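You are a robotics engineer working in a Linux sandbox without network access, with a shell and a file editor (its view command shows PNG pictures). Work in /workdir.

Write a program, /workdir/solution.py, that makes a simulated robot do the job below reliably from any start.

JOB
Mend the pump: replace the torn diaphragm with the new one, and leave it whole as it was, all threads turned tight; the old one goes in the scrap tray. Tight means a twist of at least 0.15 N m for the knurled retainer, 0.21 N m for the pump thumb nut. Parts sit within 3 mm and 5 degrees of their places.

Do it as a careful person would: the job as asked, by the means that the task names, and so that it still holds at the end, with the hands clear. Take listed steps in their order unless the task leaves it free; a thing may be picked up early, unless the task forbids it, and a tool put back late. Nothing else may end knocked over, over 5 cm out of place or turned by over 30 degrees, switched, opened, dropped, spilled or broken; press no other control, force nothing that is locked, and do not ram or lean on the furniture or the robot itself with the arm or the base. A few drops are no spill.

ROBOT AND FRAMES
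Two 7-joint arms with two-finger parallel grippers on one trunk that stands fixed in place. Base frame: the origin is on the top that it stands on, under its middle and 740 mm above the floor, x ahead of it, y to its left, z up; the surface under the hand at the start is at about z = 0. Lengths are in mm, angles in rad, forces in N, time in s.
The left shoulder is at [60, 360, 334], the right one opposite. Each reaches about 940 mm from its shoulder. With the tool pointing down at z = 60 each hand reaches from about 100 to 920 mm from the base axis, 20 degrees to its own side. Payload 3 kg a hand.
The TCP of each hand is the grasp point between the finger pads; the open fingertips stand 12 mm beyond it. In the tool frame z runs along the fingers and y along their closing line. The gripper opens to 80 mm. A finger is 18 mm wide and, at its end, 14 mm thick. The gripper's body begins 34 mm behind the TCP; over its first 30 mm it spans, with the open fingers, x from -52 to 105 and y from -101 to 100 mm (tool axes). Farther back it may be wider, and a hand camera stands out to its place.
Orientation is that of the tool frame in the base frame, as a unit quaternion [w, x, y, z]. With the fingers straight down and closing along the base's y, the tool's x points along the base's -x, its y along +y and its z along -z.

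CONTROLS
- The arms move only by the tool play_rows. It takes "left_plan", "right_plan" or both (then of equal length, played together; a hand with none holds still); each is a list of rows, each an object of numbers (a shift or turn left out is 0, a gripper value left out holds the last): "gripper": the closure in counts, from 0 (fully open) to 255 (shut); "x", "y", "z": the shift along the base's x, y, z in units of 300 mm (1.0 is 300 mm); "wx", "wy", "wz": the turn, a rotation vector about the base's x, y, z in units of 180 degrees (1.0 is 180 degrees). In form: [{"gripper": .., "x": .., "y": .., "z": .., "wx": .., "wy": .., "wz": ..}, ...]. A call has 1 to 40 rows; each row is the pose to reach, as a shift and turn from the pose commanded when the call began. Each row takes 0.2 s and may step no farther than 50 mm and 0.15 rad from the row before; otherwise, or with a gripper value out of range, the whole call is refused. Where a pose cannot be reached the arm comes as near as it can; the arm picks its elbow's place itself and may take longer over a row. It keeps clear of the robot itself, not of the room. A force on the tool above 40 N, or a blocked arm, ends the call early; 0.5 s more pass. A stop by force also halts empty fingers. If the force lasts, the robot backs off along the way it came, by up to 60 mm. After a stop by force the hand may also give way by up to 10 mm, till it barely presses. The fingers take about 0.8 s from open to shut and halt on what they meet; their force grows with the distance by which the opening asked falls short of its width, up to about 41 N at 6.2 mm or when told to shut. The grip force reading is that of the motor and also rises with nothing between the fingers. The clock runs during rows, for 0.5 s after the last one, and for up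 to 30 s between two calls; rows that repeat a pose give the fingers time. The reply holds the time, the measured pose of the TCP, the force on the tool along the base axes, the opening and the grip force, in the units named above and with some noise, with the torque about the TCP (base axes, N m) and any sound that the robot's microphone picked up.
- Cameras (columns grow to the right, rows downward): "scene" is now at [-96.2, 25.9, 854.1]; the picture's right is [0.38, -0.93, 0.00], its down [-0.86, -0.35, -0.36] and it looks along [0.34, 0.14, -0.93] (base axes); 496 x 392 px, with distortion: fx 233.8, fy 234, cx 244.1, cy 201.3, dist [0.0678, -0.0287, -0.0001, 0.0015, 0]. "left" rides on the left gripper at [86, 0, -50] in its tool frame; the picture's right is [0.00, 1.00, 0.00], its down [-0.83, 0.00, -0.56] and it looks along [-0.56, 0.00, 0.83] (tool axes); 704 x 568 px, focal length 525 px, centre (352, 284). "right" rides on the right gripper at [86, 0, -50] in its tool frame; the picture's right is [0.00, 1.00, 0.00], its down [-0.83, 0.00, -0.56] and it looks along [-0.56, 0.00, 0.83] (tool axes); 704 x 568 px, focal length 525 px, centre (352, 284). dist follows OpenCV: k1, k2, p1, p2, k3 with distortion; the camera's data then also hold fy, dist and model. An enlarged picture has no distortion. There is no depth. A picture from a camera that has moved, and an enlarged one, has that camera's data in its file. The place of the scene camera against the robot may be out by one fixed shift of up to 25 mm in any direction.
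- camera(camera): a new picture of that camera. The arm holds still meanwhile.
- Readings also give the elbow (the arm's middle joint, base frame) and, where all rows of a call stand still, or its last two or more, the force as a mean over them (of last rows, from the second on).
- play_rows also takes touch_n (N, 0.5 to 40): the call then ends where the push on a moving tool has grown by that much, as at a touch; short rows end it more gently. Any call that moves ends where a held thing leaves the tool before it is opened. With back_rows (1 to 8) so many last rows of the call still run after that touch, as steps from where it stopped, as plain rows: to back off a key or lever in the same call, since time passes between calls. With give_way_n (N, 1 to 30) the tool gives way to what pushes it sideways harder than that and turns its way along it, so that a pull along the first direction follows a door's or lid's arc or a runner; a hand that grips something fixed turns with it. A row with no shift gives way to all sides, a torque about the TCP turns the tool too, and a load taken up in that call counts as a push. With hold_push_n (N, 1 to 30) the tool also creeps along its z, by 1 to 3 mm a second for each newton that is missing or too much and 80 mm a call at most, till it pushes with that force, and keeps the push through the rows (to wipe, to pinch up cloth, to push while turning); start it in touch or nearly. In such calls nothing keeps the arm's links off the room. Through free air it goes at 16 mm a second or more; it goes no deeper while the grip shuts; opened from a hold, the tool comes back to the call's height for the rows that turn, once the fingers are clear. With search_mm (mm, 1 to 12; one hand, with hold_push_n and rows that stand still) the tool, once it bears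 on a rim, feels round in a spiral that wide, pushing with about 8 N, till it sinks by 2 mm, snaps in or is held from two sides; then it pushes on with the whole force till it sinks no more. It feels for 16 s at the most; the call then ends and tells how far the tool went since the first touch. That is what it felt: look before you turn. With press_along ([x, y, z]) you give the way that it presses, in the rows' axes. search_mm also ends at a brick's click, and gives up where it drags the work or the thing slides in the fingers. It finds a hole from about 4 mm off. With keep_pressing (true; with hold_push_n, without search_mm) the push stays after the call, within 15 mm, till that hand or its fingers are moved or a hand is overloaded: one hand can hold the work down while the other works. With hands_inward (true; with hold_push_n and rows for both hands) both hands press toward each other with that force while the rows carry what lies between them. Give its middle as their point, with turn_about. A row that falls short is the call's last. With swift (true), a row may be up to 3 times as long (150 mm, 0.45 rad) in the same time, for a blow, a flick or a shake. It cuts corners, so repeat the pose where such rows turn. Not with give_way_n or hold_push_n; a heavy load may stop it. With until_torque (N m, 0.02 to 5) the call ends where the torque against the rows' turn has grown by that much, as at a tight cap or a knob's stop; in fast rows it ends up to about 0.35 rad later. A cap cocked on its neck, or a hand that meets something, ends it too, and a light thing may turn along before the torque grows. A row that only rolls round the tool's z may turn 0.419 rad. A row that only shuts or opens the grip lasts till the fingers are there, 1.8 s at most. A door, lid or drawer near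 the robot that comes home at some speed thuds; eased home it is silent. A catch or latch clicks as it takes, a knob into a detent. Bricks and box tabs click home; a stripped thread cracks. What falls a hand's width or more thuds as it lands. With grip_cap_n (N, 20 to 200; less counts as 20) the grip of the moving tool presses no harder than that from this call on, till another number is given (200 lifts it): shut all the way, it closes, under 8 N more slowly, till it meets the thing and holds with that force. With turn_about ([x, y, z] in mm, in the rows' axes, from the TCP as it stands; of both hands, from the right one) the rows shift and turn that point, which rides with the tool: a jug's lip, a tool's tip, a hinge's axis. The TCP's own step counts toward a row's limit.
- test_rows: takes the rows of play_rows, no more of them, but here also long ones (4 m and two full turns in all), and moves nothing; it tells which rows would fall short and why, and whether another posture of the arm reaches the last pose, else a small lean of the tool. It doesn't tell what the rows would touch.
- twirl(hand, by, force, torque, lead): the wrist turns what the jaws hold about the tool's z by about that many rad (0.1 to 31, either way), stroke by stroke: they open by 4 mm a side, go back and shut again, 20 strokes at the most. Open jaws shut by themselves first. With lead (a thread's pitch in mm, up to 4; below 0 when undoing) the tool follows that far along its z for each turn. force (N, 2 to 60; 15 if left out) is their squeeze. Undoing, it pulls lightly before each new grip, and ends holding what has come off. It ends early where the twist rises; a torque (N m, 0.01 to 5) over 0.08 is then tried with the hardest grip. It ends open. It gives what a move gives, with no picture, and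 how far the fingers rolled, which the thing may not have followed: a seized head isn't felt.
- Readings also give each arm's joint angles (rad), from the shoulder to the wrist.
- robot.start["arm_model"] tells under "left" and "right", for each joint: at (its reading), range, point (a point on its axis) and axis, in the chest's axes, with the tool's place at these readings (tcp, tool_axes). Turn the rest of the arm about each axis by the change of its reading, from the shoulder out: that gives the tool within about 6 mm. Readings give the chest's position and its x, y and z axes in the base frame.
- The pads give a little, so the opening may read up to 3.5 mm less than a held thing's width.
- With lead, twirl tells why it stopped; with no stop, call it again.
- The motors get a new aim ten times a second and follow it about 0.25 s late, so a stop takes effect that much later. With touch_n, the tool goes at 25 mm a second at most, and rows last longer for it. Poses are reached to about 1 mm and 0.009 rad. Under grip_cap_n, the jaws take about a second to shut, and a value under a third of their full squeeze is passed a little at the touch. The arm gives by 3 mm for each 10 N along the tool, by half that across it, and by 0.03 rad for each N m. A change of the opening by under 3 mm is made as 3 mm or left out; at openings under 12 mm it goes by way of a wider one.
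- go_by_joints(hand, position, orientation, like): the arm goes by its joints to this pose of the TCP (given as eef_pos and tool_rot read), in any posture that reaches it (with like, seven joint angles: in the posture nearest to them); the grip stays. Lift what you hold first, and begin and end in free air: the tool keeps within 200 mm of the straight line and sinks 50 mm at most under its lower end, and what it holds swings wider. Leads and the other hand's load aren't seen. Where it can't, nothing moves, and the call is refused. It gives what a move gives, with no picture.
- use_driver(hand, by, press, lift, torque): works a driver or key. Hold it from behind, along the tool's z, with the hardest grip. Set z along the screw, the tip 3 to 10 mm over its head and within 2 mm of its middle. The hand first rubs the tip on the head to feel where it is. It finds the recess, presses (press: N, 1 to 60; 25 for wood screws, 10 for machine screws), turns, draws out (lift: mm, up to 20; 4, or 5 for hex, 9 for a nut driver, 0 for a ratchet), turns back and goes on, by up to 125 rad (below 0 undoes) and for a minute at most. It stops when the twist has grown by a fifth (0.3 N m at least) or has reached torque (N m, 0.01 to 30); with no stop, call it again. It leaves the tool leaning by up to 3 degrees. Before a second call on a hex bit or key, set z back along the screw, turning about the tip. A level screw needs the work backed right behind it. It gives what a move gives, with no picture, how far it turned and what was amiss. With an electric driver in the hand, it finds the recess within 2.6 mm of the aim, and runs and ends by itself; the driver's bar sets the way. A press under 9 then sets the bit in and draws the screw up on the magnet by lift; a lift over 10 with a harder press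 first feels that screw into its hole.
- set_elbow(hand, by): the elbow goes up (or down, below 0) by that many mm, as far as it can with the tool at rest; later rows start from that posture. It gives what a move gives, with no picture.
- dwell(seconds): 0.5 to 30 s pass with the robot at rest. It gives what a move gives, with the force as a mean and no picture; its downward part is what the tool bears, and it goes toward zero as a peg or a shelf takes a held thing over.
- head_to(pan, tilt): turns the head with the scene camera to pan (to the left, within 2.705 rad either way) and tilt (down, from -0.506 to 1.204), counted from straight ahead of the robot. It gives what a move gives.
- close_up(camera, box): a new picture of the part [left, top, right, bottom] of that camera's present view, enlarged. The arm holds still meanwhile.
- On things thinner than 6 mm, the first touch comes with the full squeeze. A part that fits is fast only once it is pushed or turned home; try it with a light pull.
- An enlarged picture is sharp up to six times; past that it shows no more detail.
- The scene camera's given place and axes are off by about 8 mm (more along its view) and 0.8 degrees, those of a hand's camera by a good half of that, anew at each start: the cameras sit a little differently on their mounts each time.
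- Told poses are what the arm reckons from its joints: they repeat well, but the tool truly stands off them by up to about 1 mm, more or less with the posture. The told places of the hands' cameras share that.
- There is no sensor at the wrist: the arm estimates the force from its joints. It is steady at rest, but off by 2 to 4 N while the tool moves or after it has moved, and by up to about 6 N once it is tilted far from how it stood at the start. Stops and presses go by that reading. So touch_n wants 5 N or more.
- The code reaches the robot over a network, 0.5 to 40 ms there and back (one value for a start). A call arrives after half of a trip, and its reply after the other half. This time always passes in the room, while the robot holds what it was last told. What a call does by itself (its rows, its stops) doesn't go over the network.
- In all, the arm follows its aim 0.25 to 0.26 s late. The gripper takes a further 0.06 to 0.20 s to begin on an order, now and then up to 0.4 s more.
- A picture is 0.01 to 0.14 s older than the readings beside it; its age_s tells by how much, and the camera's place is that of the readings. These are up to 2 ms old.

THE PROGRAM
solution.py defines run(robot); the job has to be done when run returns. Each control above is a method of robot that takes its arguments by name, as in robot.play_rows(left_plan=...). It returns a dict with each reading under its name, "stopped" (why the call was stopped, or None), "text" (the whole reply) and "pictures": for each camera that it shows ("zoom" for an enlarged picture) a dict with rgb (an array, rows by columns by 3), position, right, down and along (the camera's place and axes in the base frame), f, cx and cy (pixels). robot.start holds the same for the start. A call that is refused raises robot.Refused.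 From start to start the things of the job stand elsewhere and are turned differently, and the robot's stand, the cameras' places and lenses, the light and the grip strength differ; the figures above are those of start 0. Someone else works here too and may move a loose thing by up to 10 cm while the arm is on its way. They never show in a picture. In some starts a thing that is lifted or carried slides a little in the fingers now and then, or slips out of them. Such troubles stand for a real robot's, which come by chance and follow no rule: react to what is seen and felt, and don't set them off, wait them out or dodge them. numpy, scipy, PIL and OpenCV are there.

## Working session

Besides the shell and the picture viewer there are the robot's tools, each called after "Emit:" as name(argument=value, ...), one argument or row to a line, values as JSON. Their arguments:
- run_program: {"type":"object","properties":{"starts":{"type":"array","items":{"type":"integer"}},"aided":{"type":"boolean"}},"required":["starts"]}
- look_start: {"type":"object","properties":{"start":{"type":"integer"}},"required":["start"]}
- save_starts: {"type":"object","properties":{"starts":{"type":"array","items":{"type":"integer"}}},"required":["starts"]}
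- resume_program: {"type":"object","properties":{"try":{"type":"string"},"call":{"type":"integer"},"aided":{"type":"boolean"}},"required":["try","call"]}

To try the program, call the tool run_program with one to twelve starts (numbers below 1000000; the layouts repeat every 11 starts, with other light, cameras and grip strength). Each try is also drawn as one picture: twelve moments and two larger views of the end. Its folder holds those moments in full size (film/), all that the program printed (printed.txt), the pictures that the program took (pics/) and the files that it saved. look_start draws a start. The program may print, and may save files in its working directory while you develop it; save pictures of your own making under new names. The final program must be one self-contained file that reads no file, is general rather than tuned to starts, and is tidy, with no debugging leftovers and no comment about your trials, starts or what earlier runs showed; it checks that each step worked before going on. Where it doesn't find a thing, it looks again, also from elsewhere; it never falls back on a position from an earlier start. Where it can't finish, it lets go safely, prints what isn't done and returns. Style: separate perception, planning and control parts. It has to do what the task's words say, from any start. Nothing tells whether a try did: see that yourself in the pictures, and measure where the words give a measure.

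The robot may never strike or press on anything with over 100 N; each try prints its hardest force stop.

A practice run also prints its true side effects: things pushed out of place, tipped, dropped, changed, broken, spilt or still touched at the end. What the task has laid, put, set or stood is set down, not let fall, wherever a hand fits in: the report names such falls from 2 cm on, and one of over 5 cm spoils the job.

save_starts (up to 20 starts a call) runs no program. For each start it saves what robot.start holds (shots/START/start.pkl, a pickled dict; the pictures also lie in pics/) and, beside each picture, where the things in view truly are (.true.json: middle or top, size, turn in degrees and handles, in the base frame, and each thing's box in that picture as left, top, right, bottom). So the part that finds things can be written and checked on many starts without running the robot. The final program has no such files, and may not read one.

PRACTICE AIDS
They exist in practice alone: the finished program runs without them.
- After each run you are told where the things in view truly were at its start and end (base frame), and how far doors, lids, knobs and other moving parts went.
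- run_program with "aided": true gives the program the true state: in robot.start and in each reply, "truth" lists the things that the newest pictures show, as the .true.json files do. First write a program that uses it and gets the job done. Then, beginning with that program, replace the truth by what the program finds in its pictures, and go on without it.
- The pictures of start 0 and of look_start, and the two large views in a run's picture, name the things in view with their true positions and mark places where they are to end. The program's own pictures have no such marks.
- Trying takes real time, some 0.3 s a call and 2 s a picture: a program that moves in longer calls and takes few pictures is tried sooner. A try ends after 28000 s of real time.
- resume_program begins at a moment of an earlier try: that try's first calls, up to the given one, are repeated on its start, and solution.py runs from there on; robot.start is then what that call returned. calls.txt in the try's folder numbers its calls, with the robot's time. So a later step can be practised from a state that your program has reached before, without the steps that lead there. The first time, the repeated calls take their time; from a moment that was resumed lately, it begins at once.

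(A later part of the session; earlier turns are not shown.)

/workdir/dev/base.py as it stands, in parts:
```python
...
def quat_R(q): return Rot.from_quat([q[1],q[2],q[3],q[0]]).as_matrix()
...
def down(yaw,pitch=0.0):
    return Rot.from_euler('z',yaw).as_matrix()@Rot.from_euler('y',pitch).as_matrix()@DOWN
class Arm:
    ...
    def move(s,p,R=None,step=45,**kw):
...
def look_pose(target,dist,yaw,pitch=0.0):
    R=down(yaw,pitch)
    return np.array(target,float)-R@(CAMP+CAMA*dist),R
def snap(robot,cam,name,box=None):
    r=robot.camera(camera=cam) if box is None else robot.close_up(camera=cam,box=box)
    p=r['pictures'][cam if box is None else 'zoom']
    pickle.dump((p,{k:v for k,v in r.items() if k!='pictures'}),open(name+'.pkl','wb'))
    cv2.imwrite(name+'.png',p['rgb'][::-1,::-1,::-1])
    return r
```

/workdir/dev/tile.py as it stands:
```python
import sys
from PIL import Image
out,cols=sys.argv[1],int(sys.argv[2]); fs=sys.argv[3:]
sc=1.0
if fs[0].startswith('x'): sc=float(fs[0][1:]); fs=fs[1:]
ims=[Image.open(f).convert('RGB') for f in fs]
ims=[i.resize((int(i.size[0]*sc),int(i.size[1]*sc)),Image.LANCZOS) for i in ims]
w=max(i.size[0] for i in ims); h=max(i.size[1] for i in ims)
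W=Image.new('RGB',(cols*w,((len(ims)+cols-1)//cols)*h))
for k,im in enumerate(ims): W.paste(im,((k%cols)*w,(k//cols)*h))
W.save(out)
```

```bash
cd /workdir; python3 -c "
import json,pickle
for s in sorted([0,1,2,3,4,5,6,7,8,9,10,11,12,13,14,15,16,17,18,19,20,21,22,33,1000,54321],key=lambda s:(s%11,s)):
    d=pickle.load(open(f'shots/{s}/start.pkl','rb'))
    o={}
    for c in ['scene','left','right']:
        for t in json.load(open(f'shots/{s}/pics/000_{c}.true.json'))['things']:
            o[t['name']]=(*[int(v) for v in t.get('centre',t.get('top',[0,0]))[:2]],t.get('yaw'))
    print(s,[int(v) for v in d['left_eef_pos']],[int(v) for v in d['right_eef_pos']],[o.get(k) for k in ['chamber plate','new diaphragm','pump scrap','pump leaflet']], d['pictures']['left']['position']-d['left_eef_pos'])
"
cat dev/base.py > solution.py; cat >> solution.py <<'EOF'
def run(robot):
    a=Arm(robot,'right'); b=Arm(robot,'left')
    a.move([330,-150,400],down(0.0))
    b.move([380,350,420],down(-1.2,-0.4))
    p,R=look_pose([330,-150,430],300,-np.pi/2,-0.975); b.move(p,R); snap(robot,'left','g1')
    snap(robot,'left','g1z',[235,240,469,429])
    a.move([330,-150,400],down(np.pi/2)); snap(robot,'left','g2')
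    snap(robot,'left','g2z',[235,240,469,429])
    robot.play_rows(right_plan=[{'gripper':160}]); snap(robot,'left','g3z',[235,240,469,429])
    snap(robot,'right','g4')
    r=robot.play_rows(right_plan=[{'gripper':255}]); snap(robot,'right','g5'); print(r['text'])
    r=robot.test_rows(right_plan=[{'x':-0.5,'y':1.5,'z':-0.5}]); print(r['text'], r.keys())
    r=robot.test_rows(right_plan=[{'x':0.1}]); print(r['text'], r.keys())
EOF
```

```text
0 [379, 574, 433] [552, 28, 425] [(192, 208, -131.0), None, (162, -61, -120.0), (444, 209, -76.0)] [-86.8  -0.2  50. ]
11 [427, 518, 357] [526, 66, 406] [(192, 208, -131.0), (223, 505, -86.0), (162, -61, -120.0), (444, 209, -76.0)] [-82.6   0.   46. ]
22 [388, 548, 392] [565, 93, 378] [(192, 208, -131.0), (223, 505, -86.0), (162, -61, -120.0), (443, 209, -76.0)] [-87.1  -0.5  49.9]
33 [454, 494, 361] [555, 71, 341] [(192, 208, -131.0), None, (162, -61, -120.0), (443, 209, -76.0)] [-86.5   0.4  50.4]
1 [400, 447, 398] [481, 56, 396] [(133, 185, -76.0), (160, 484, -108.0), (182, -117, -102.0), (478, 218, -80.0)] [-85.6   0.3  50.2]
12 [388, 542, 433] [555, 68, 343] [(133, 185, -76.0), (160, 484, -108.0), (182, -117, -102.0), (478, 218, -80.0)] [-86.2   0.5  50.3]
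2 [393, 544, 385] [485, 12, 420] [(154, 139, -60.0), (217, 489, -105.0), None, (480, 223, -79.0)] [-85.7  -0.8  50.1]
13 [461, 488, 345] [484, 26, 334] [(154, 139, -60.0), (217, 489, -105.0), None, (480, 223, -79.0)] [-85.5  -0.7  50.2]
3 [398, 540, 399] [485, 6, 400] [(195, 177, -47.0), (234, 503, -76.0), (129, -132, -97.0), (505, 194, -94.0)] [-86.7  -0.2  49.9]
14 [414, 442, 369] [591, 10, 396] [(195, 177, -47.0), (234, 503, -76.0), (129, -132, -97.0), (505, 194, -94.0)] [-86.9   0.1  50.3]
54321 [349, 465, 433] [477, 88, 348] [(195, 177, -47.0), (234, 503, -76.0), (129, -132, -97.0), (505, 194, -94.0)] [-85.5  -0.1  50. ]
4 [405, 535, 382] [483, 37, 429] [(151, 214, -150.0), (182, 499, -94.0), (184, -112, -73.0), (488, 170, -90.0)] [-85.9  -0.6  50.4]
15 [408, 432, 412] [555, 66, 343] [(151, 214, -150.0), (182, 499, -94.0), (184, -112, -73.0), (488, 170, -90.0)] [-86.    0.5  50.1]
5 [389, 401, 388] [483, 33, 406] [(173, 218, -106.0), (232, 508, -86.0), (144, -67, -100.0), (443, 269, -84.0)] [-86.8   0.1  50.1]
16 [374, 558, 417] [550, 100, 359] [(173, 218, -106.0), (232, 508, -86.0), (144, -67, -100.0), (443, 269, -84.0)] [-85.4  -0.3  50.7]
6 [395, 543, 398] [482, 54, 407] [(178, 190, -52.0), (210, 470, -110.0), (140, -116, -93.0), (485, 188, -86.0)] [-85.9  -0.9  50.3]
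17 [361, 485, 433] [484, 29, 402] [(178, 190, -52.0), (210, 470, -110.0), None, (485, 188, -86.0)] [-85.4  -0.2  50.2]
7 [379, 549, 434] [482, 55, 391] [(154, 195, -99.0), None, (155, -106, -70.0), (505, 159, -84.0)] [-85.6   0.5  49.9]
18 [432, 513, 346] [554, 76, 327] [(154, 195, -99.0), None, (155, -106, -70.0), (505, 159, -84.0)] [-86.8  -0.3  50.2]
8 [426, 362, 352] [484, -8, 399] [(229, 124, -83.0), (208, 511, -66.0), None, (498, 214, -78.0)] [-85.9   0.6  50.2]
19 [433, 313, 397] [593, -91, 347] [(229, 124, -83.0), (208, 511, -66.0), (127, -140, -90.0), (498, 214, -78.0)] [-85.6  -0.8  49.9]
9 [410, 533, 401] [478, 79, 345] [(210, 159, -120.0), (221, 490, -97.0), (151, -109, -106.0), (498, 192, -87.0)] [-85.9  -0.3  50. ]
20 [294, 453, 376] [510, 67, 368] [(210, 159, -120.0), (221, 490, -97.0), None, (498, 192, -87.0)] [-85.4   0.4  50.2]
10 [192, 758, 403] [569, 90, 375] [(211, 327, -95.0), (159, 479, -108.0), (153, -134, -98.0), (457, 220, -93.0)] [-85.8   0.5  50.3]
21 [192, 758, 418] [485, 5, 392] [(211, 327, -95.0), (159, 479, -108.0), (153, -134, -98.0), (457, 220, -93.0)] [-86.3  -0.7  50.1]
1000 [192, 758, 360] [480, 62, 384] [(211, 327, -95.0), None, (153, -134, -98.0), (457, 220, -93.0)] [-85.3   0.   50. ]
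```

Emit:
run_program(
  starts=[3],
)

```text
start 3: the program ran to its end; ended at 12 s after 15 calls; force stops 0; side effects: none; picture: runs/005_start3/film.png
truly, at the start (base frame, mm): pump body middle [226.0, 144.0, 71.0], turned -47.0 degrees; new diaphragm middle [234.0, 503.0, 22.0], turned -76.0 degrees; chamber plate middle [195.0, 177.0, 90.0], turned -47.0 degrees; valve plate middle [195.0, 177.0, 102.0], turned -47.0 degrees; head gasket middle [195.0, 177.0, 109.0], turned -47.0 degrees; pump head middle [188.0, 170.0, 121.0], turned -47.0 degrees; pump thumb nut middle [165.0, 209.0, 139.0], turned -47.0 degrees; pump thumb nut middle [225.0, 145.0, 139.0], turned -47.0 degrees; pump scrap top [129.0, -132.0, 4.0], turned -97.0 degrees; pump leaflet middle [505.0, 194.0, 133.0], turned -94.0 degrees; blue hose plug middle [388.0, 692.0, 15.0], turned -177.0 degrees; blue hose plug middle [426.0, 692.0, 15.0], turned -179.0 degrees; green hose plug middle [460.0, 692.0, 15.0], turned -179.0 degrees; green hose plug middle [498.0, 692.0, 15.0], turned 0.0 degrees; spares board middle [190.0, 534.0, 14.0], turned -76.0 degrees
truly, at the end (base frame, mm): pump body middle [226.0, 144.0, 71.0], turned -47.0 degrees; new diaphragm middle [234.0, 503.0, 22.0], turned -76.0 degrees; chamber plate middle [195.0, 177.0, 90.0], turned -47.0 degrees; valve plate middle [195.0, 177.0, 102.0], turned -47.0 degrees; head gasket middle [195.0, 177.0, 109.0], turned -47.0 degrees; pump head middle [188.0, 170.0, 121.0], turned -47.0 degrees; pump thumb nut middle [165.0, 209.0, 139.0], turned -47.0 degrees; pump thumb nut middle [225.0, 145.0, 139.0], turned -47.0 degrees; pump scrap top [129.0, -132.0, 4.0], turned -97.0 degrees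; teal t-shirt middle [353.0, -387.0, 36.0], its own corners (two of the hem, then the upper outer ends) [[357.0, -466.0, 5.0], [349.0, -394.0, 5.0], [451.0, -338.0, 5.0], [276.0, -442.0, 5.0]], the middle of its top edge [376.0, -303.0, 9.0], 20% lying open; scrap tray middle [129.0, -132.0, 18.0], turned -97.0 degrees; pump leaflet middle [505.0, 194.0, 133.0], turned -94.0 degrees; soft goods tote middle [362.0, -390.0, 45.0], turned -90.0 degrees
move right [ 330 -150  400] -> [ 329.6 -149.9  399.6] None [0.597, -0.696, 0.052, 2.536, 0.037, 1.297, 0.627]
move left [380 350 420] -> [380.2 349.5 419.8] None [0.028, -0.864, -0.162, 2.634, 0.274, 1.26, -1.36]
move left [330.   60.3 473.1] -> [330.2  60.1 473.1] None [0.574, -0.806, 0.017, 2.662, 1.045, 0.934, -1.489]
move right [ 330 -150  400] -> [ 329.8 -149.9  400. ] None [0.977, -0.716, -0.255, 2.527, -0.169, 1.318, -0.745]
t: 11.6
left_eef_pos: [330.1, 60.1, 472.7]
left_tool_rot: [0.332, 0.624, 0.625, -0.332]
left_ft_force: [1.8, -0.2, -0.7]
left_mean force: [1.79, -0.28, -0.78]
left_torque: [-0.06, 0.19, -0.2]
left_opening: 79.9
left_gripper_force: 0.0
left_joint angles: [0.576, -0.806, 0.016, 2.663, 1.051, 0.932, -1.492]
left_elbow: [-84.0, 452.0, 612.1]
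right_eef_pos: [329.9, -150.0, 399.9]
right_tool_rot: [-0.001, -0.706, 0.708, 0.002]
right_ft_force: [0.5, -0.4, -0.7]
right_mean force: [0.47, -0.46, -0.76]
right_torque: [0.0, 0.16, -0.08]
right_opening: 0.0
right_gripper_force: 28.1
right_joint angles: [0.976, -0.716, -0.255, 2.529, -0.168, 1.318, -0.744]
right_elbow: [-4.9, -494.1, 625.2]
right joints allow a turn about the tool's z of: [3.84, -3.84]
chest position: [0.1, -0.1, 334.0]
chest axes: [[1.0, 0.0, 0.0], [0.0, 1.0, 0.0], [0.0, 0.0, 1.0]]
right hand would fall short: row 1 (row 1: the arm would meet the other arm; short by 302.0 mm and 0.0 rad; no clear posture reaches the last pose from here; it does with the tool turned by [0.0, 0.524, 0.0] rad about the base axes) dict_keys(['stopped', 'text', 'right hand would fall short', 'pictures'])
every row is in reach dict_keys(['stopped', 'text', 'every row is in reach', 'pictures'])
```

```bash
cd /workdir/runs/005_start3; python3 ../../dev/tile.py ../../pics/t1.png 3 x0.9 g1.png g1z.png g2.png g2z.png g3z.png g4.png
```

```text
(no output)
```

View /workdir/pics/t1.png

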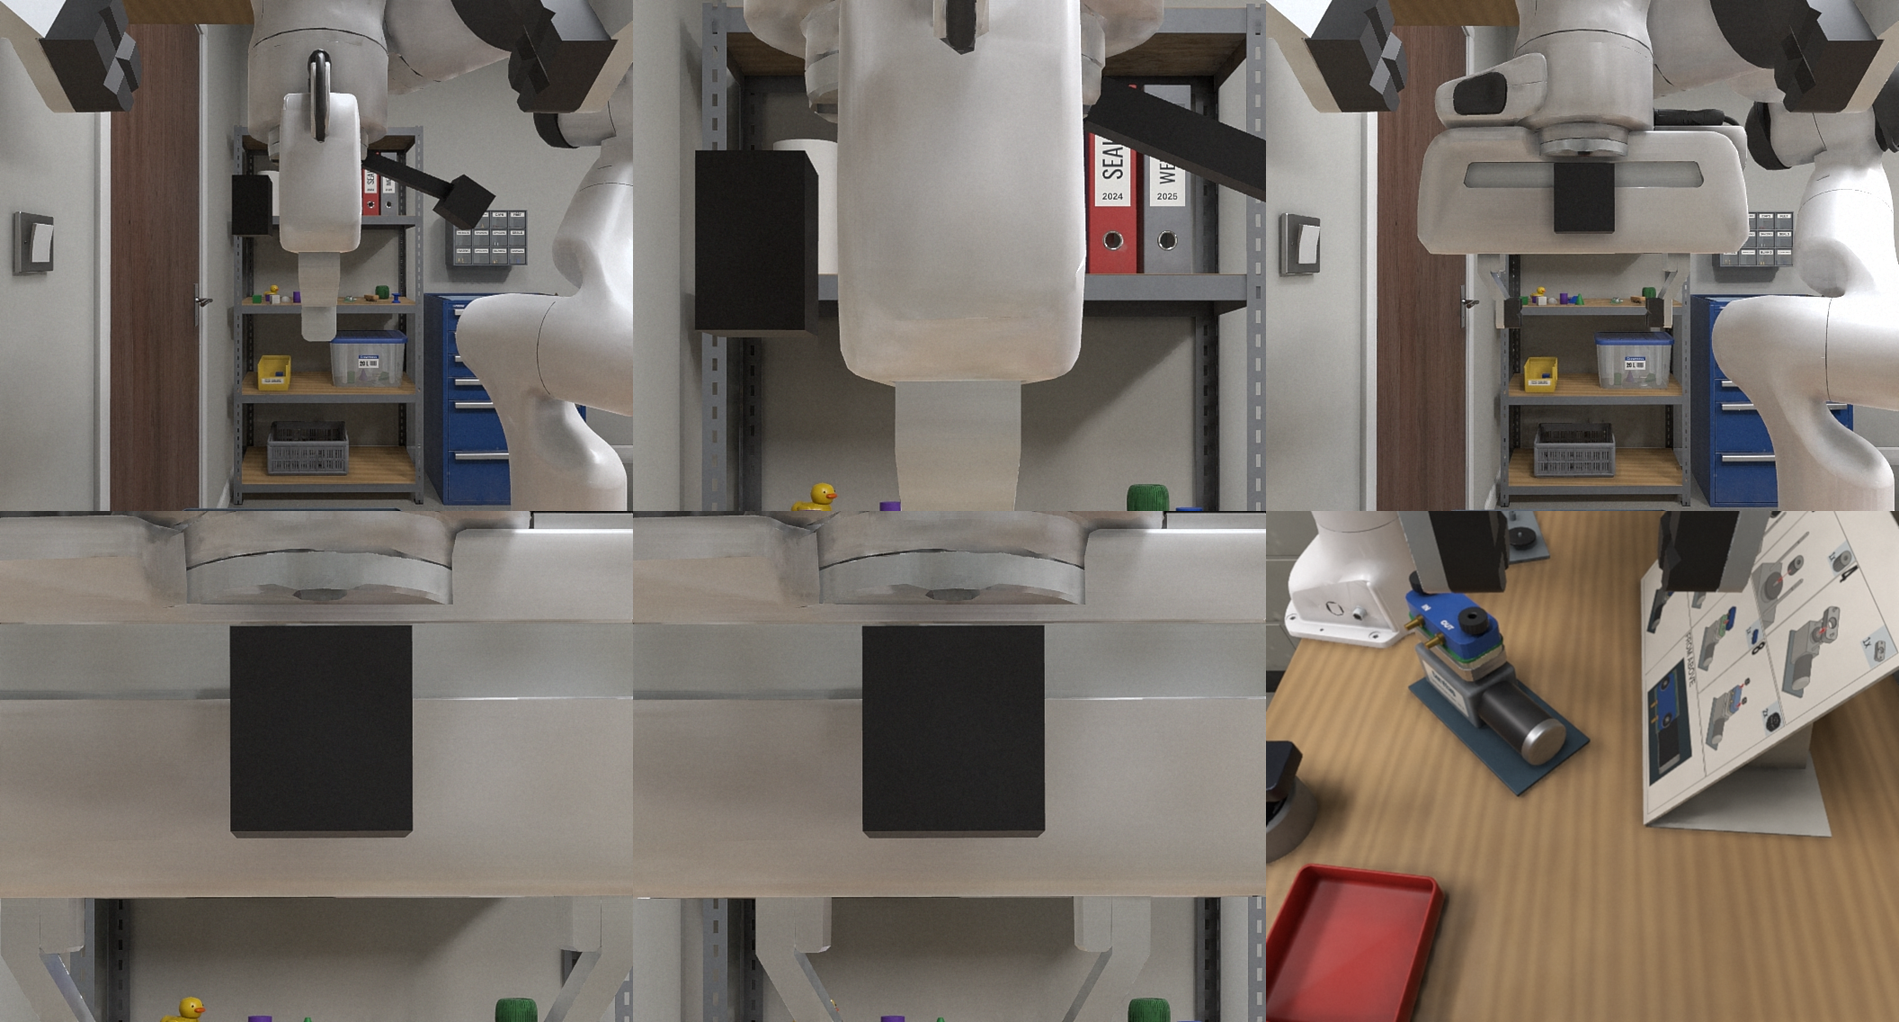

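```bash
cd /workdir; cat >> dev/base.py <<'EOF'
def brief(r,hand='right'):
    extra=[l for l in r['text'].split('\n') if not l.startswith(('left_','right_','chest','t:','head pan')) and 'joints allow' not in l]
    R=quat_R(r[hand+'_tool_rot'])
    print('  t',r['t'],r[hand+'_eef_pos'],'yaw %.1f'%np.degrees(np.arctan2(-R[1,0],-R[0,0])),'F',r[hand+'_ft_force'],'T',r[hand+'_torque'],'open',r[hand+'_opening'],r[hand+'_gripper_force'],r['stopped'],extra)
def truth(r,*names):
    for t in r.get('truth',[]):
        if any(n in t['name'] for n in names): print('   TRUTH',t['name'],t.get('centre'),t.get('size'),t.get('yaw'),t.get('tilt'),t.get('foot_top_z'))
def sync(a,r):
    a.r=r; a.p=np.array(r[a.hand+'_eef_pos']); a.R=quat_R(r[a.hand+'_tool_rot'])
def counts(w): return float(np.clip(255*(1-w/80),0,255))
def grip(a,w,**kw):
    a.r=a.robot.play_rows(**{a.hand+'_plan':[{'gripper':counts(w)}]},**kw); brief(a.r,a.hand); return a.r
EOF
cat dev/base.py > solution.py; cat >> solution.py <<'EOF'
def run(robot):
    a=Arm(robot,'right'); b=Arm(robot,'left')
    b.move([300,650,400],down(0.6))
    yaw=np.radians(97)
    a.move([235,80,330],down(yaw))
    a.move([235,80,190]); snap(robot,'right','n0')
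    grip(a,45)
    a.move([235,80,146],step=15); brief(a.r); r=snap(robot,'right','n1')
    for k in range(5):
        r=robot.twirl(hand='right',by=-6.28,force=30,lead=-1.5); brief(r); r=snap(robot,'right','n2_%d'%k); truth(r,'nut','body')
        if r['right_opening']<31: break
    sync(a,r)
    a.move(a.p+[0,0,30],step=10); brief(a.r); r=snap(robot,'right','n3'); truth(r,'nut','body')
EOF
```

```text
(no output)
```

Emit:
run_program(
  starts=[8],
  aided=true,
)

```text
start 8: the program crashed; ended at 43 s after 9 calls; force stops 0; side effects: none; picture: runs/006_start8/film.png
truly, at the start (base frame, mm): pump body middle [235.0, 79.0, 71.0], turned -83.0 degrees; new diaphragm middle [208.0, 511.0, 22.0], turned -66.0 degrees; chamber plate middle [229.0, 124.0, 90.0], turned -83.0 degrees; valve plate middle [229.0, 124.0, 102.0], turned -83.0 degrees; head gasket middle [229.0, 124.0, 109.0], turned -83.0 degrees; pump head middle [219.0, 122.0, 121.0], turned -83.0 degrees; pump thumb nut middle [224.0, 167.0, 139.0], turned -83.0 degrees; pump thumb nut middle [235.0, 80.0, 139.0], turned -83.0 degrees; pump leaflet middle [498.0, 214.0, 133.0], turned -78.0 degrees
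truly, at the end (base frame, mm): pump body middle [235.0, 79.0, 71.0], turned -83.0 degrees; new diaphragm middle [208.0, 511.0, 22.0], turned -66.0 degrees; pump head middle [220.0, 122.0, 121.0], turned -83.0 degrees; pump thumb nut middle [224.0, 167.0, 139.0], turned -83.0 degrees; pump thumb nut middle [235.0, 80.0, 141.0], turned -95.0 degrees; pump scrap top [127.0, -140.0, 4.0], turned -90.0 degrees; scrap tray middle [127.0, -140.0, 18.0], turned -90.0 degrees; pump leaflet middle [498.0, 214.0, 133.0], turned -78.0 degrees; red hose plug middle [316.0, 692.0, 15.0], turned 0.0 degrees; yellow hose plug middle [282.0, 692.0, 15.0], turned -178.0 degrees; red hose plug middle [354.0, 692.0, 15.0], turned -180.0 degrees; yellow hose plug middle [244.0, 692.0, 15.0], turned -179.0 degrees; blue hose plug middle [388.0, 692.0, 15.0], turned -177.0 degrees; blue hose plug middle [426.0, 692.0, 15.0], turned -179.0 degrees; yellow hose middle [262.0, 783.0, 11.0]; red hose middle [335.0, 784.0, 11.0]
move left [300 650 400] -> [299.7 649.8 399.9] None [-0.422, -0.623, -0.375, 2.445, -0.229, 1.293, -0.066]
move right [235  80 330] -> [235.3  79.7 330.3] None [0.894, -0.227, 0.286, 2.32, 0.066, 1.04, -0.555]
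move right [235  80 190] -> [234.6  80.2 190.2] None [0.874, 0.007, 0.318, 2.473, -0.01, 0.661, -0.49]
  t 8.0 [234.7, 80.0, 190.3] yaw 96.9 F [-1.3, 0.5, -0.8] T [-0.22, -0.28, 0.05] open 45.0 0.1 None []
move right [235  80 146] -> [234.7  79.2 145.7] None [0.873, 0.113, 0.312, 2.492, -0.075, 0.543, -0.445]
  t 9.2 [234.7, 79.2, 145.7] yaw 96.9 F [-1.1, 0.7, 0.3] T [-0.22, -0.01, 0.23] open 45.0 0.0 None []
  t 42.8 [234.3, 80.3, 147.1] yaw -83.4 F [-1.9, 1.5, -0.4] T [-0.33, 0.02, 0.11] open 43.9 0.1 None ['fingers rolled: -6.283', 'strokes: 4']
   TRUTH pump body [235.0, 79.0, 71.0] [220.0, 110.0, 142.0] -83.0 0 [0.0, 142.0]
   TRUTH pump thumb nut [224.0, 167.0, 139.0] [29.0, 29.0, 17.0] -83.0 0 [131.0, 148.0]
   TRUTH pump thumb nut [235.0, 80.0, 141.0] [29.0, 29.0, 17.0] -95.0 0 [132.0, 149.0]
Traceback (most recent call last):
  File "solution.py", line 61, in run
    if r['right_opening']<31: break
       ~^^^^^^^^^^^^^^^^^
KeyError: 'right_opening'
```

```bash
cd /workdir; sed -i "s/brief(r); r=snap(robot,'right','n2_%d'%k); truth(r,'nut','body')/brief(r); truth(snap(robot,'right','n2_%d'%k),'nut')/; s/for k in range(5)/for k in range(9)/" solution.py
```

```text
(no output)
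```

Emit:
run_program(
  starts=[8],
  aided=true,
)

```text
start 8: the program ran to its end; ended at 231 s after 23 calls; force stops 0; side effects: pump nut1 is still touched; picture: runs/007_start8/film.png
truly, at the start (base frame, mm): pump body middle [235.0, 79.0, 71.0], turned -83.0 degrees; new diaphragm middle [208.0, 511.0, 22.0], turned -66.0 degrees; chamber plate middle [229.0, 124.0, 90.0], turned -83.0 degrees; valve plate middle [229.0, 124.0, 102.0], turned -83.0 degrees; head gasket middle [229.0, 124.0, 109.0], turned -83.0 degrees; pump head middle [219.0, 122.0, 121.0], turned -83.0 degrees; pump thumb nut middle [224.0, 167.0, 139.0], turned -83.0 degrees; pump thumb nut middle [235.0, 80.0, 139.0], turned -83.0 degrees; pump leaflet middle [498.0, 214.0, 133.0], turned -78.0 degrees
truly, at the end (base frame, mm): pump body middle [235.0, 79.0, 71.0], turned -83.0 degrees; new diaphragm middle [208.0, 511.0, 22.0], turned -66.0 degrees; chamber plate middle [229.0, 124.0, 90.0], turned -83.0 degrees; head gasket middle [229.0, 124.0, 109.0], turned -83.0 degrees; pump head middle [219.0, 122.0, 121.0], turned -83.0 degrees; pump thumb nut middle [224.0, 167.0, 139.0], turned -83.0 degrees; pump thumb nut middle [234.0, 79.0, 183.0], turned 115.0 degrees; pump scrap top [127.0, -140.0, 4.0], turned -90.0 degrees; scrap tray middle [127.0, -140.0, 18.0], turned -90.0 degrees; pump leaflet middle [498.0, 214.0, 133.0], turned -78.0 degrees; red hose plug middle [316.0, 692.0, 15.0], turned 0.0 degrees; yellow hose plug middle [282.0, 692.0, 15.0], turned -178.0 degrees; red hose plug middle [354.0, 692.0, 15.0], turned -180.0 degrees; yellow hose plug middle [244.0, 692.0, 15.0], turned -179.0 degrees; blue hose plug middle [388.0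, 692.0, 15.0], turned -177.0 degrees; blue hose plug middle [426.0, 692.0, 15.0], turned -179.0 degrees
 [132.0, 149.0]
  t 76.5 [234.5, 80.2, 149.0] yaw -83.4 F [-0.1, 0.5, -1.0] T [-0.26, 0.17, 0.05] open 44.2 0.0 None ['fingers rolled: -6.283', 'strokes: 3']
   TRUTH pump thumb nut [224.0, 167.0, 139.0] [29.0, 29.0, 17.0] -83.0 0 [131.0, 148.0]
   TRUTH pump thumb nut [235.0, 80.0, 142.0] [29.0, 29.0, 17.0] -84.0 0 [133.0, 150.0]
  t 110.4 [234.4, 80.4, 150.2] yaw -83.4 F [-0.1, 1.1, -0.2] T [-0.15, -0.04, 0.09] open 44.5 0.0 None ['fingers rolled: -6.283', 'strokes: 3']
   TRUTH pump thumb nut [224.0, 167.0, 139.0] [29.0, 29.0, 17.0] -83.0 0 [131.0, 148.0]
   TRUTH pump thumb nut [235.0, 80.0, 143.0] [29.0, 29.0, 17.0] -84.0 0 [135.0, 152.0]
  t 144.2 [234.6, 80.1, 151.3] yaw -83.0 F [-1.0, -0.1, -0.6] T [-0.03, 0.01, 0.06] open 44.2 0.1 None ['fingers rolled: -6.283', 'strokes: 3']
   TRUTH pump thumb nut [224.0, 167.0, 139.0] [29.0, 29.0, 17.0] -83.0 0 [131.0, 148.0]
   TRUTH pump thumb nut [235.0, 80.0, 144.0] [29.0, 29.0, 17.0] -84.0 0 [136.0, 153.0]
  t 177.8 [234.4, 80.1, 152.5] yaw -83.0 F [-2.5, 0.2, 0.6] T [-0.18, -0.29, -0.1] open 44.2 0.0 None ['fingers rolled: -6.283', 'strokes: 3']
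   TRUTH pump thumb nut [224.0, 167.0, 139.0] [29.0, 29.0, 17.0] -83.0 0 [131.0, 148.0]
   TRUTH pump thumb nut [235.0, 80.0, 146.0] [29.0, 29.0, 17.0] -84.0 0 [137.0, 154.0]
  t 211.9 [234.6, 79.7, 153.3] yaw -83.2 F [-0.2, 1.8, -1.7] T [-0.23, -0.04, 0.01] open 44.2 0.1 None ['fingers rolled: -6.283', 'strokes: 3']
   TRUTH pump thumb nut [224.0, 167.0, 139.0] [29.0, 29.0, 17.0] -83.0 0 [131.0, 148.0]
   TRUTH pump thumb nut [235.0, 80.0, 147.0] [29.0, 29.0, 17.0] -85.0 0 [138.0, 155.0]
  t 229.9 [234.1, 80.3, 159.2] yaw -63.1 F [-0.9, 0.7, -0.3] T [-0.24, -0.17, 0.04] open 28.3 26.4 it has come off its thread and is still held ['fingers rolled: -3.491', 'strokes: 2', 'stopped: it has come off its thread and is still held']
   TRUTH pump thumb nut [224.0, 167.0, 139.0] [29.0, 29.0, 17.0] -83.0 0 [131.0, 148.0]
   TRUTH pump thumb nut [235.0, 80.0, 152.0] [29.0, 29.0, 17.0] 115.0 0 [144.0, 161.0]
move right [234.1  80.3 189.2] -> [233.9  80.1 189.4] None [-0.358, 0.398, 1.531, 2.447, -0.592, 0.766, -3.564]
  t 231.1 [233.9, 80.1, 189.4] yaw -63.1 F [-0.1, 1.5, 0.1] T [-0.38, 0.02, -0.02] open 28.1 38.4 None []
   TRUTH pump body [235.0, 79.0, 71.0] [220.0, 110.0, 142.0] -83.0 0 [0.0, 142.0]
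   TRUTH pump thumb nut [224.0, 167.0, 139.0] [29.0, 29.0, 17.0] -83.0 0 [131.0, 148.0]
   TRUTH pump thumb nut [234.0, 79.0, 183.0] [29.0, 29.0, 17.0] 115.0 0 [174.0, 191.0]
```

```bash
cd /workdir; cat runs/007*/printed.txt | tail -32
```

```text
move left [300 650 400] -> [299.7 649.8 399.9] None [-0.422, -0.623, -0.375, 2.445, -0.229, 1.293, -0.066]
move right [235  80 330] -> [235.3  79.7 330.3] None [0.894, -0.227, 0.286, 2.32, 0.066, 1.04, -0.555]
move right [235  80 190] -> [234.6  80.2 190.2] None [0.874, 0.007, 0.318, 2.473, -0.01, 0.661, -0.49]
  t 8.0 [234.7, 80.0, 190.3] yaw 96.9 F [-1.3, 0.5, -0.8] T [-0.21, -0.28, 0.05] open 45.0 0.1 None []
move right [235  80 146] -> [234.9  80.3 146.3] None [0.873, 0.113, 0.312, 2.489, -0.075, 0.545, -0.443]
  t 9.2 [234.9, 80.3, 146.3] yaw 96.9 F [-0.3, 0.9, 0.5] T [-0.21, 0.03, 0.22] open 45.0 0.0 None []
  t 42.6 [234.3, 80.1, 147.6] yaw -83.4 F [-2.0, 2.1, 0.7] T [-0.27, -0.17, 0.01] open 44.2 0.1 None ['fingers rolled: -6.283', 'strokes: 4']
   TRUTH pump thumb nut [224.0, 167.0, 139.0] [29.0, 29.0, 17.0] -83.0 0 [131.0, 148.0]
   TRUTH pump thumb nut [235.0, 80.0, 141.0] [29.0, 29.0, 17.0] -84.0 0 [132.0, 149.0]
  t 76.5 [234.5, 80.2, 149.0] yaw -83.4 F [-0.1, 0.5, -1.0] T [-0.26, 0.17, 0.05] open 44.2 0.0 None ['fingers rolled: -6.283', 'strokes: 3']
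   TRUTH pump thumb nut [224.0, 167.0, 139.0] [29.0, 29.0, 17.0] -83.0 0 [131.0, 148.0]
   TRUTH pump thumb nut [235.0, 80.0, 142.0] [29.0, 29.0, 17.0] -84.0 0 [133.0, 150.0]
  t 110.4 [234.4, 80.4, 150.2] yaw -83.4 F [-0.1, 1.1, -0.2] T [-0.15, -0.04, 0.09] open 44.5 0.0 None ['fingers rolled: -6.283', 'strokes: 3']
   TRUTH pump thumb nut [224.0, 167.0, 139.0] [29.0, 29.0, 17.0] -83.0 0 [131.0, 148.0]
   TRUTH pump thumb nut [235.0, 80.0, 143.0] [29.0, 29.0, 17.0] -84.0 0 [135.0, 152.0]
  t 144.2 [234.6, 80.1, 151.3] yaw -83.0 F [-1.0, -0.1, -0.6] T [-0.03, 0.01, 0.06] open 44.2 0.1 None ['fingers rolled: -6.283', 'strokes: 3']
   TRUTH pump thumb nut [224.0, 167.0, 139.0] [29.0, 29.0, 17.0] -83.0 0 [131.0, 148.0]
   TRUTH pump thumb nut [235.0, 80.0, 144.0] [29.0, 29.0, 17.0] -84.0 0 [136.0, 153.0]
  t 177.8 [234.4, 80.1, 152.5] yaw -83.0 F [-2.5, 0.2, 0.6] T [-0.18, -0.29, -0.1] open 44.2 0.0 None ['fingers rolled: -6.283', 'strokes: 3']
   TRUTH pump thumb nut [224.0, 167.0, 139.0] [29.0, 29.0, 17.0] -83.0 0 [131.0, 148.0]
   TRUTH pump thumb nut [235.0, 80.0, 146.0] [29.0, 29.0, 17.0] -84.0 0 [137.0, 154.0]
  t 211.9 [234.6, 79.7, 153.3] yaw -83.2 F [-0.2, 1.8, -1.7] T [-0.23, -0.04, 0.01] open 44.2 0.1 None ['fingers rolled: -6.283', 'strokes: 3']
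   TRUTH pump thumb nut [224.0, 167.0, 139.0] [29.0, 29.0, 17.0] -83.0 0 [131.0, 148.0]
   TRUTH pump thumb nut [235.0, 80.0, 147.0] [29.0, 29.0, 17.0] -85.0 0 [138.0, 155.0]
  t 229.9 [234.1, 80.3, 159.2] yaw -63.1 F [-0.9, 0.7, -0.3] T [-0.24, -0.17, 0.04] open 28.3 26.4 it has come off its thread and is still held ['fingers rolled: -3.491', 'strokes: 2', 'stopped: it has come off its thread and is still held']
   TRUTH pump thumb nut [224.0, 167.0, 139.0] [29.0, 29.0, 17.0] -83.0 0 [131.0, 148.0]
   TRUTH pump thumb nut [235.0, 80.0, 152.0] [29.0, 29.0, 17.0] 115.0 0 [144.0, 161.0]
move right [234.1  80.3 189.2] -> [233.9  80.1 189.4] None [-0.358, 0.398, 1.531, 2.447, -0.592, 0.766, -3.564]
  t 231.1 [233.9, 80.1, 189.4] yaw -63.1 F [-0.1, 1.5, 0.1] T [-0.38, 0.02, -0.02] open 28.1 38.4 None []
   TRUTH pump body [235.0, 79.0, 71.0] [220.0, 110.0, 142.0] -83.0 0 [0.0, 142.0]
   TRUTH pump thumb nut [224.0, 167.0, 139.0] [29.0, 29.0, 17.0] -83.0 0 [131.0, 148.0]
   TRUTH pump thumb nut [234.0, 79.0, 183.0] [29.0, 29.0, 17.0] 115.0 0 [174.0, 191.0]
```

```bash
cd /workdir; cat >> dev/base.py <<'EOF'
def find(r,name): return [t for t in r.get('truth',[]) if t['name']==name]
EOF
cat dev/base.py > solution.py; cat >> solution.py <<'EOF'
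import time
def run(robot):
    t0=time.time()
    a=Arm(robot,'right'); b=Arm(robot,'left')
    t=find(robot.start,'chamber plate')[0]; c=np.array(t['centre'][:2]); th=np.radians(t['yaw'])
    u=np.array([np.cos(th),np.sin(th)])
    for ang in (50,85,120):
        q=np.radians(ang); b.move([60+380*np.cos(q),360+380*np.sin(q),420],down(q))
    print('time',time.time()-t0)
    yaw=th+np.pi
    m=c+u*110
    a.move([*m,330],down(yaw)); snap(robot,'right','m0')
    print('time',time.time()-t0)
    a.move([*m,150]); snap(robot,'right','m1')
    a.move([*m,45],step=20); brief(a.r)
    grip(a,0)
    a.move(a.p+[30,0,0],step=3); brief(a.r); truth(snap(robot,'right','m2'),'body')
    a.move(a.p+[0,0,20],step=3); brief(a.r); truth(snap(robot,'right','m3'),'body')
    print('time',time.time()-t0)
EOF
```

```text
(no output)
```

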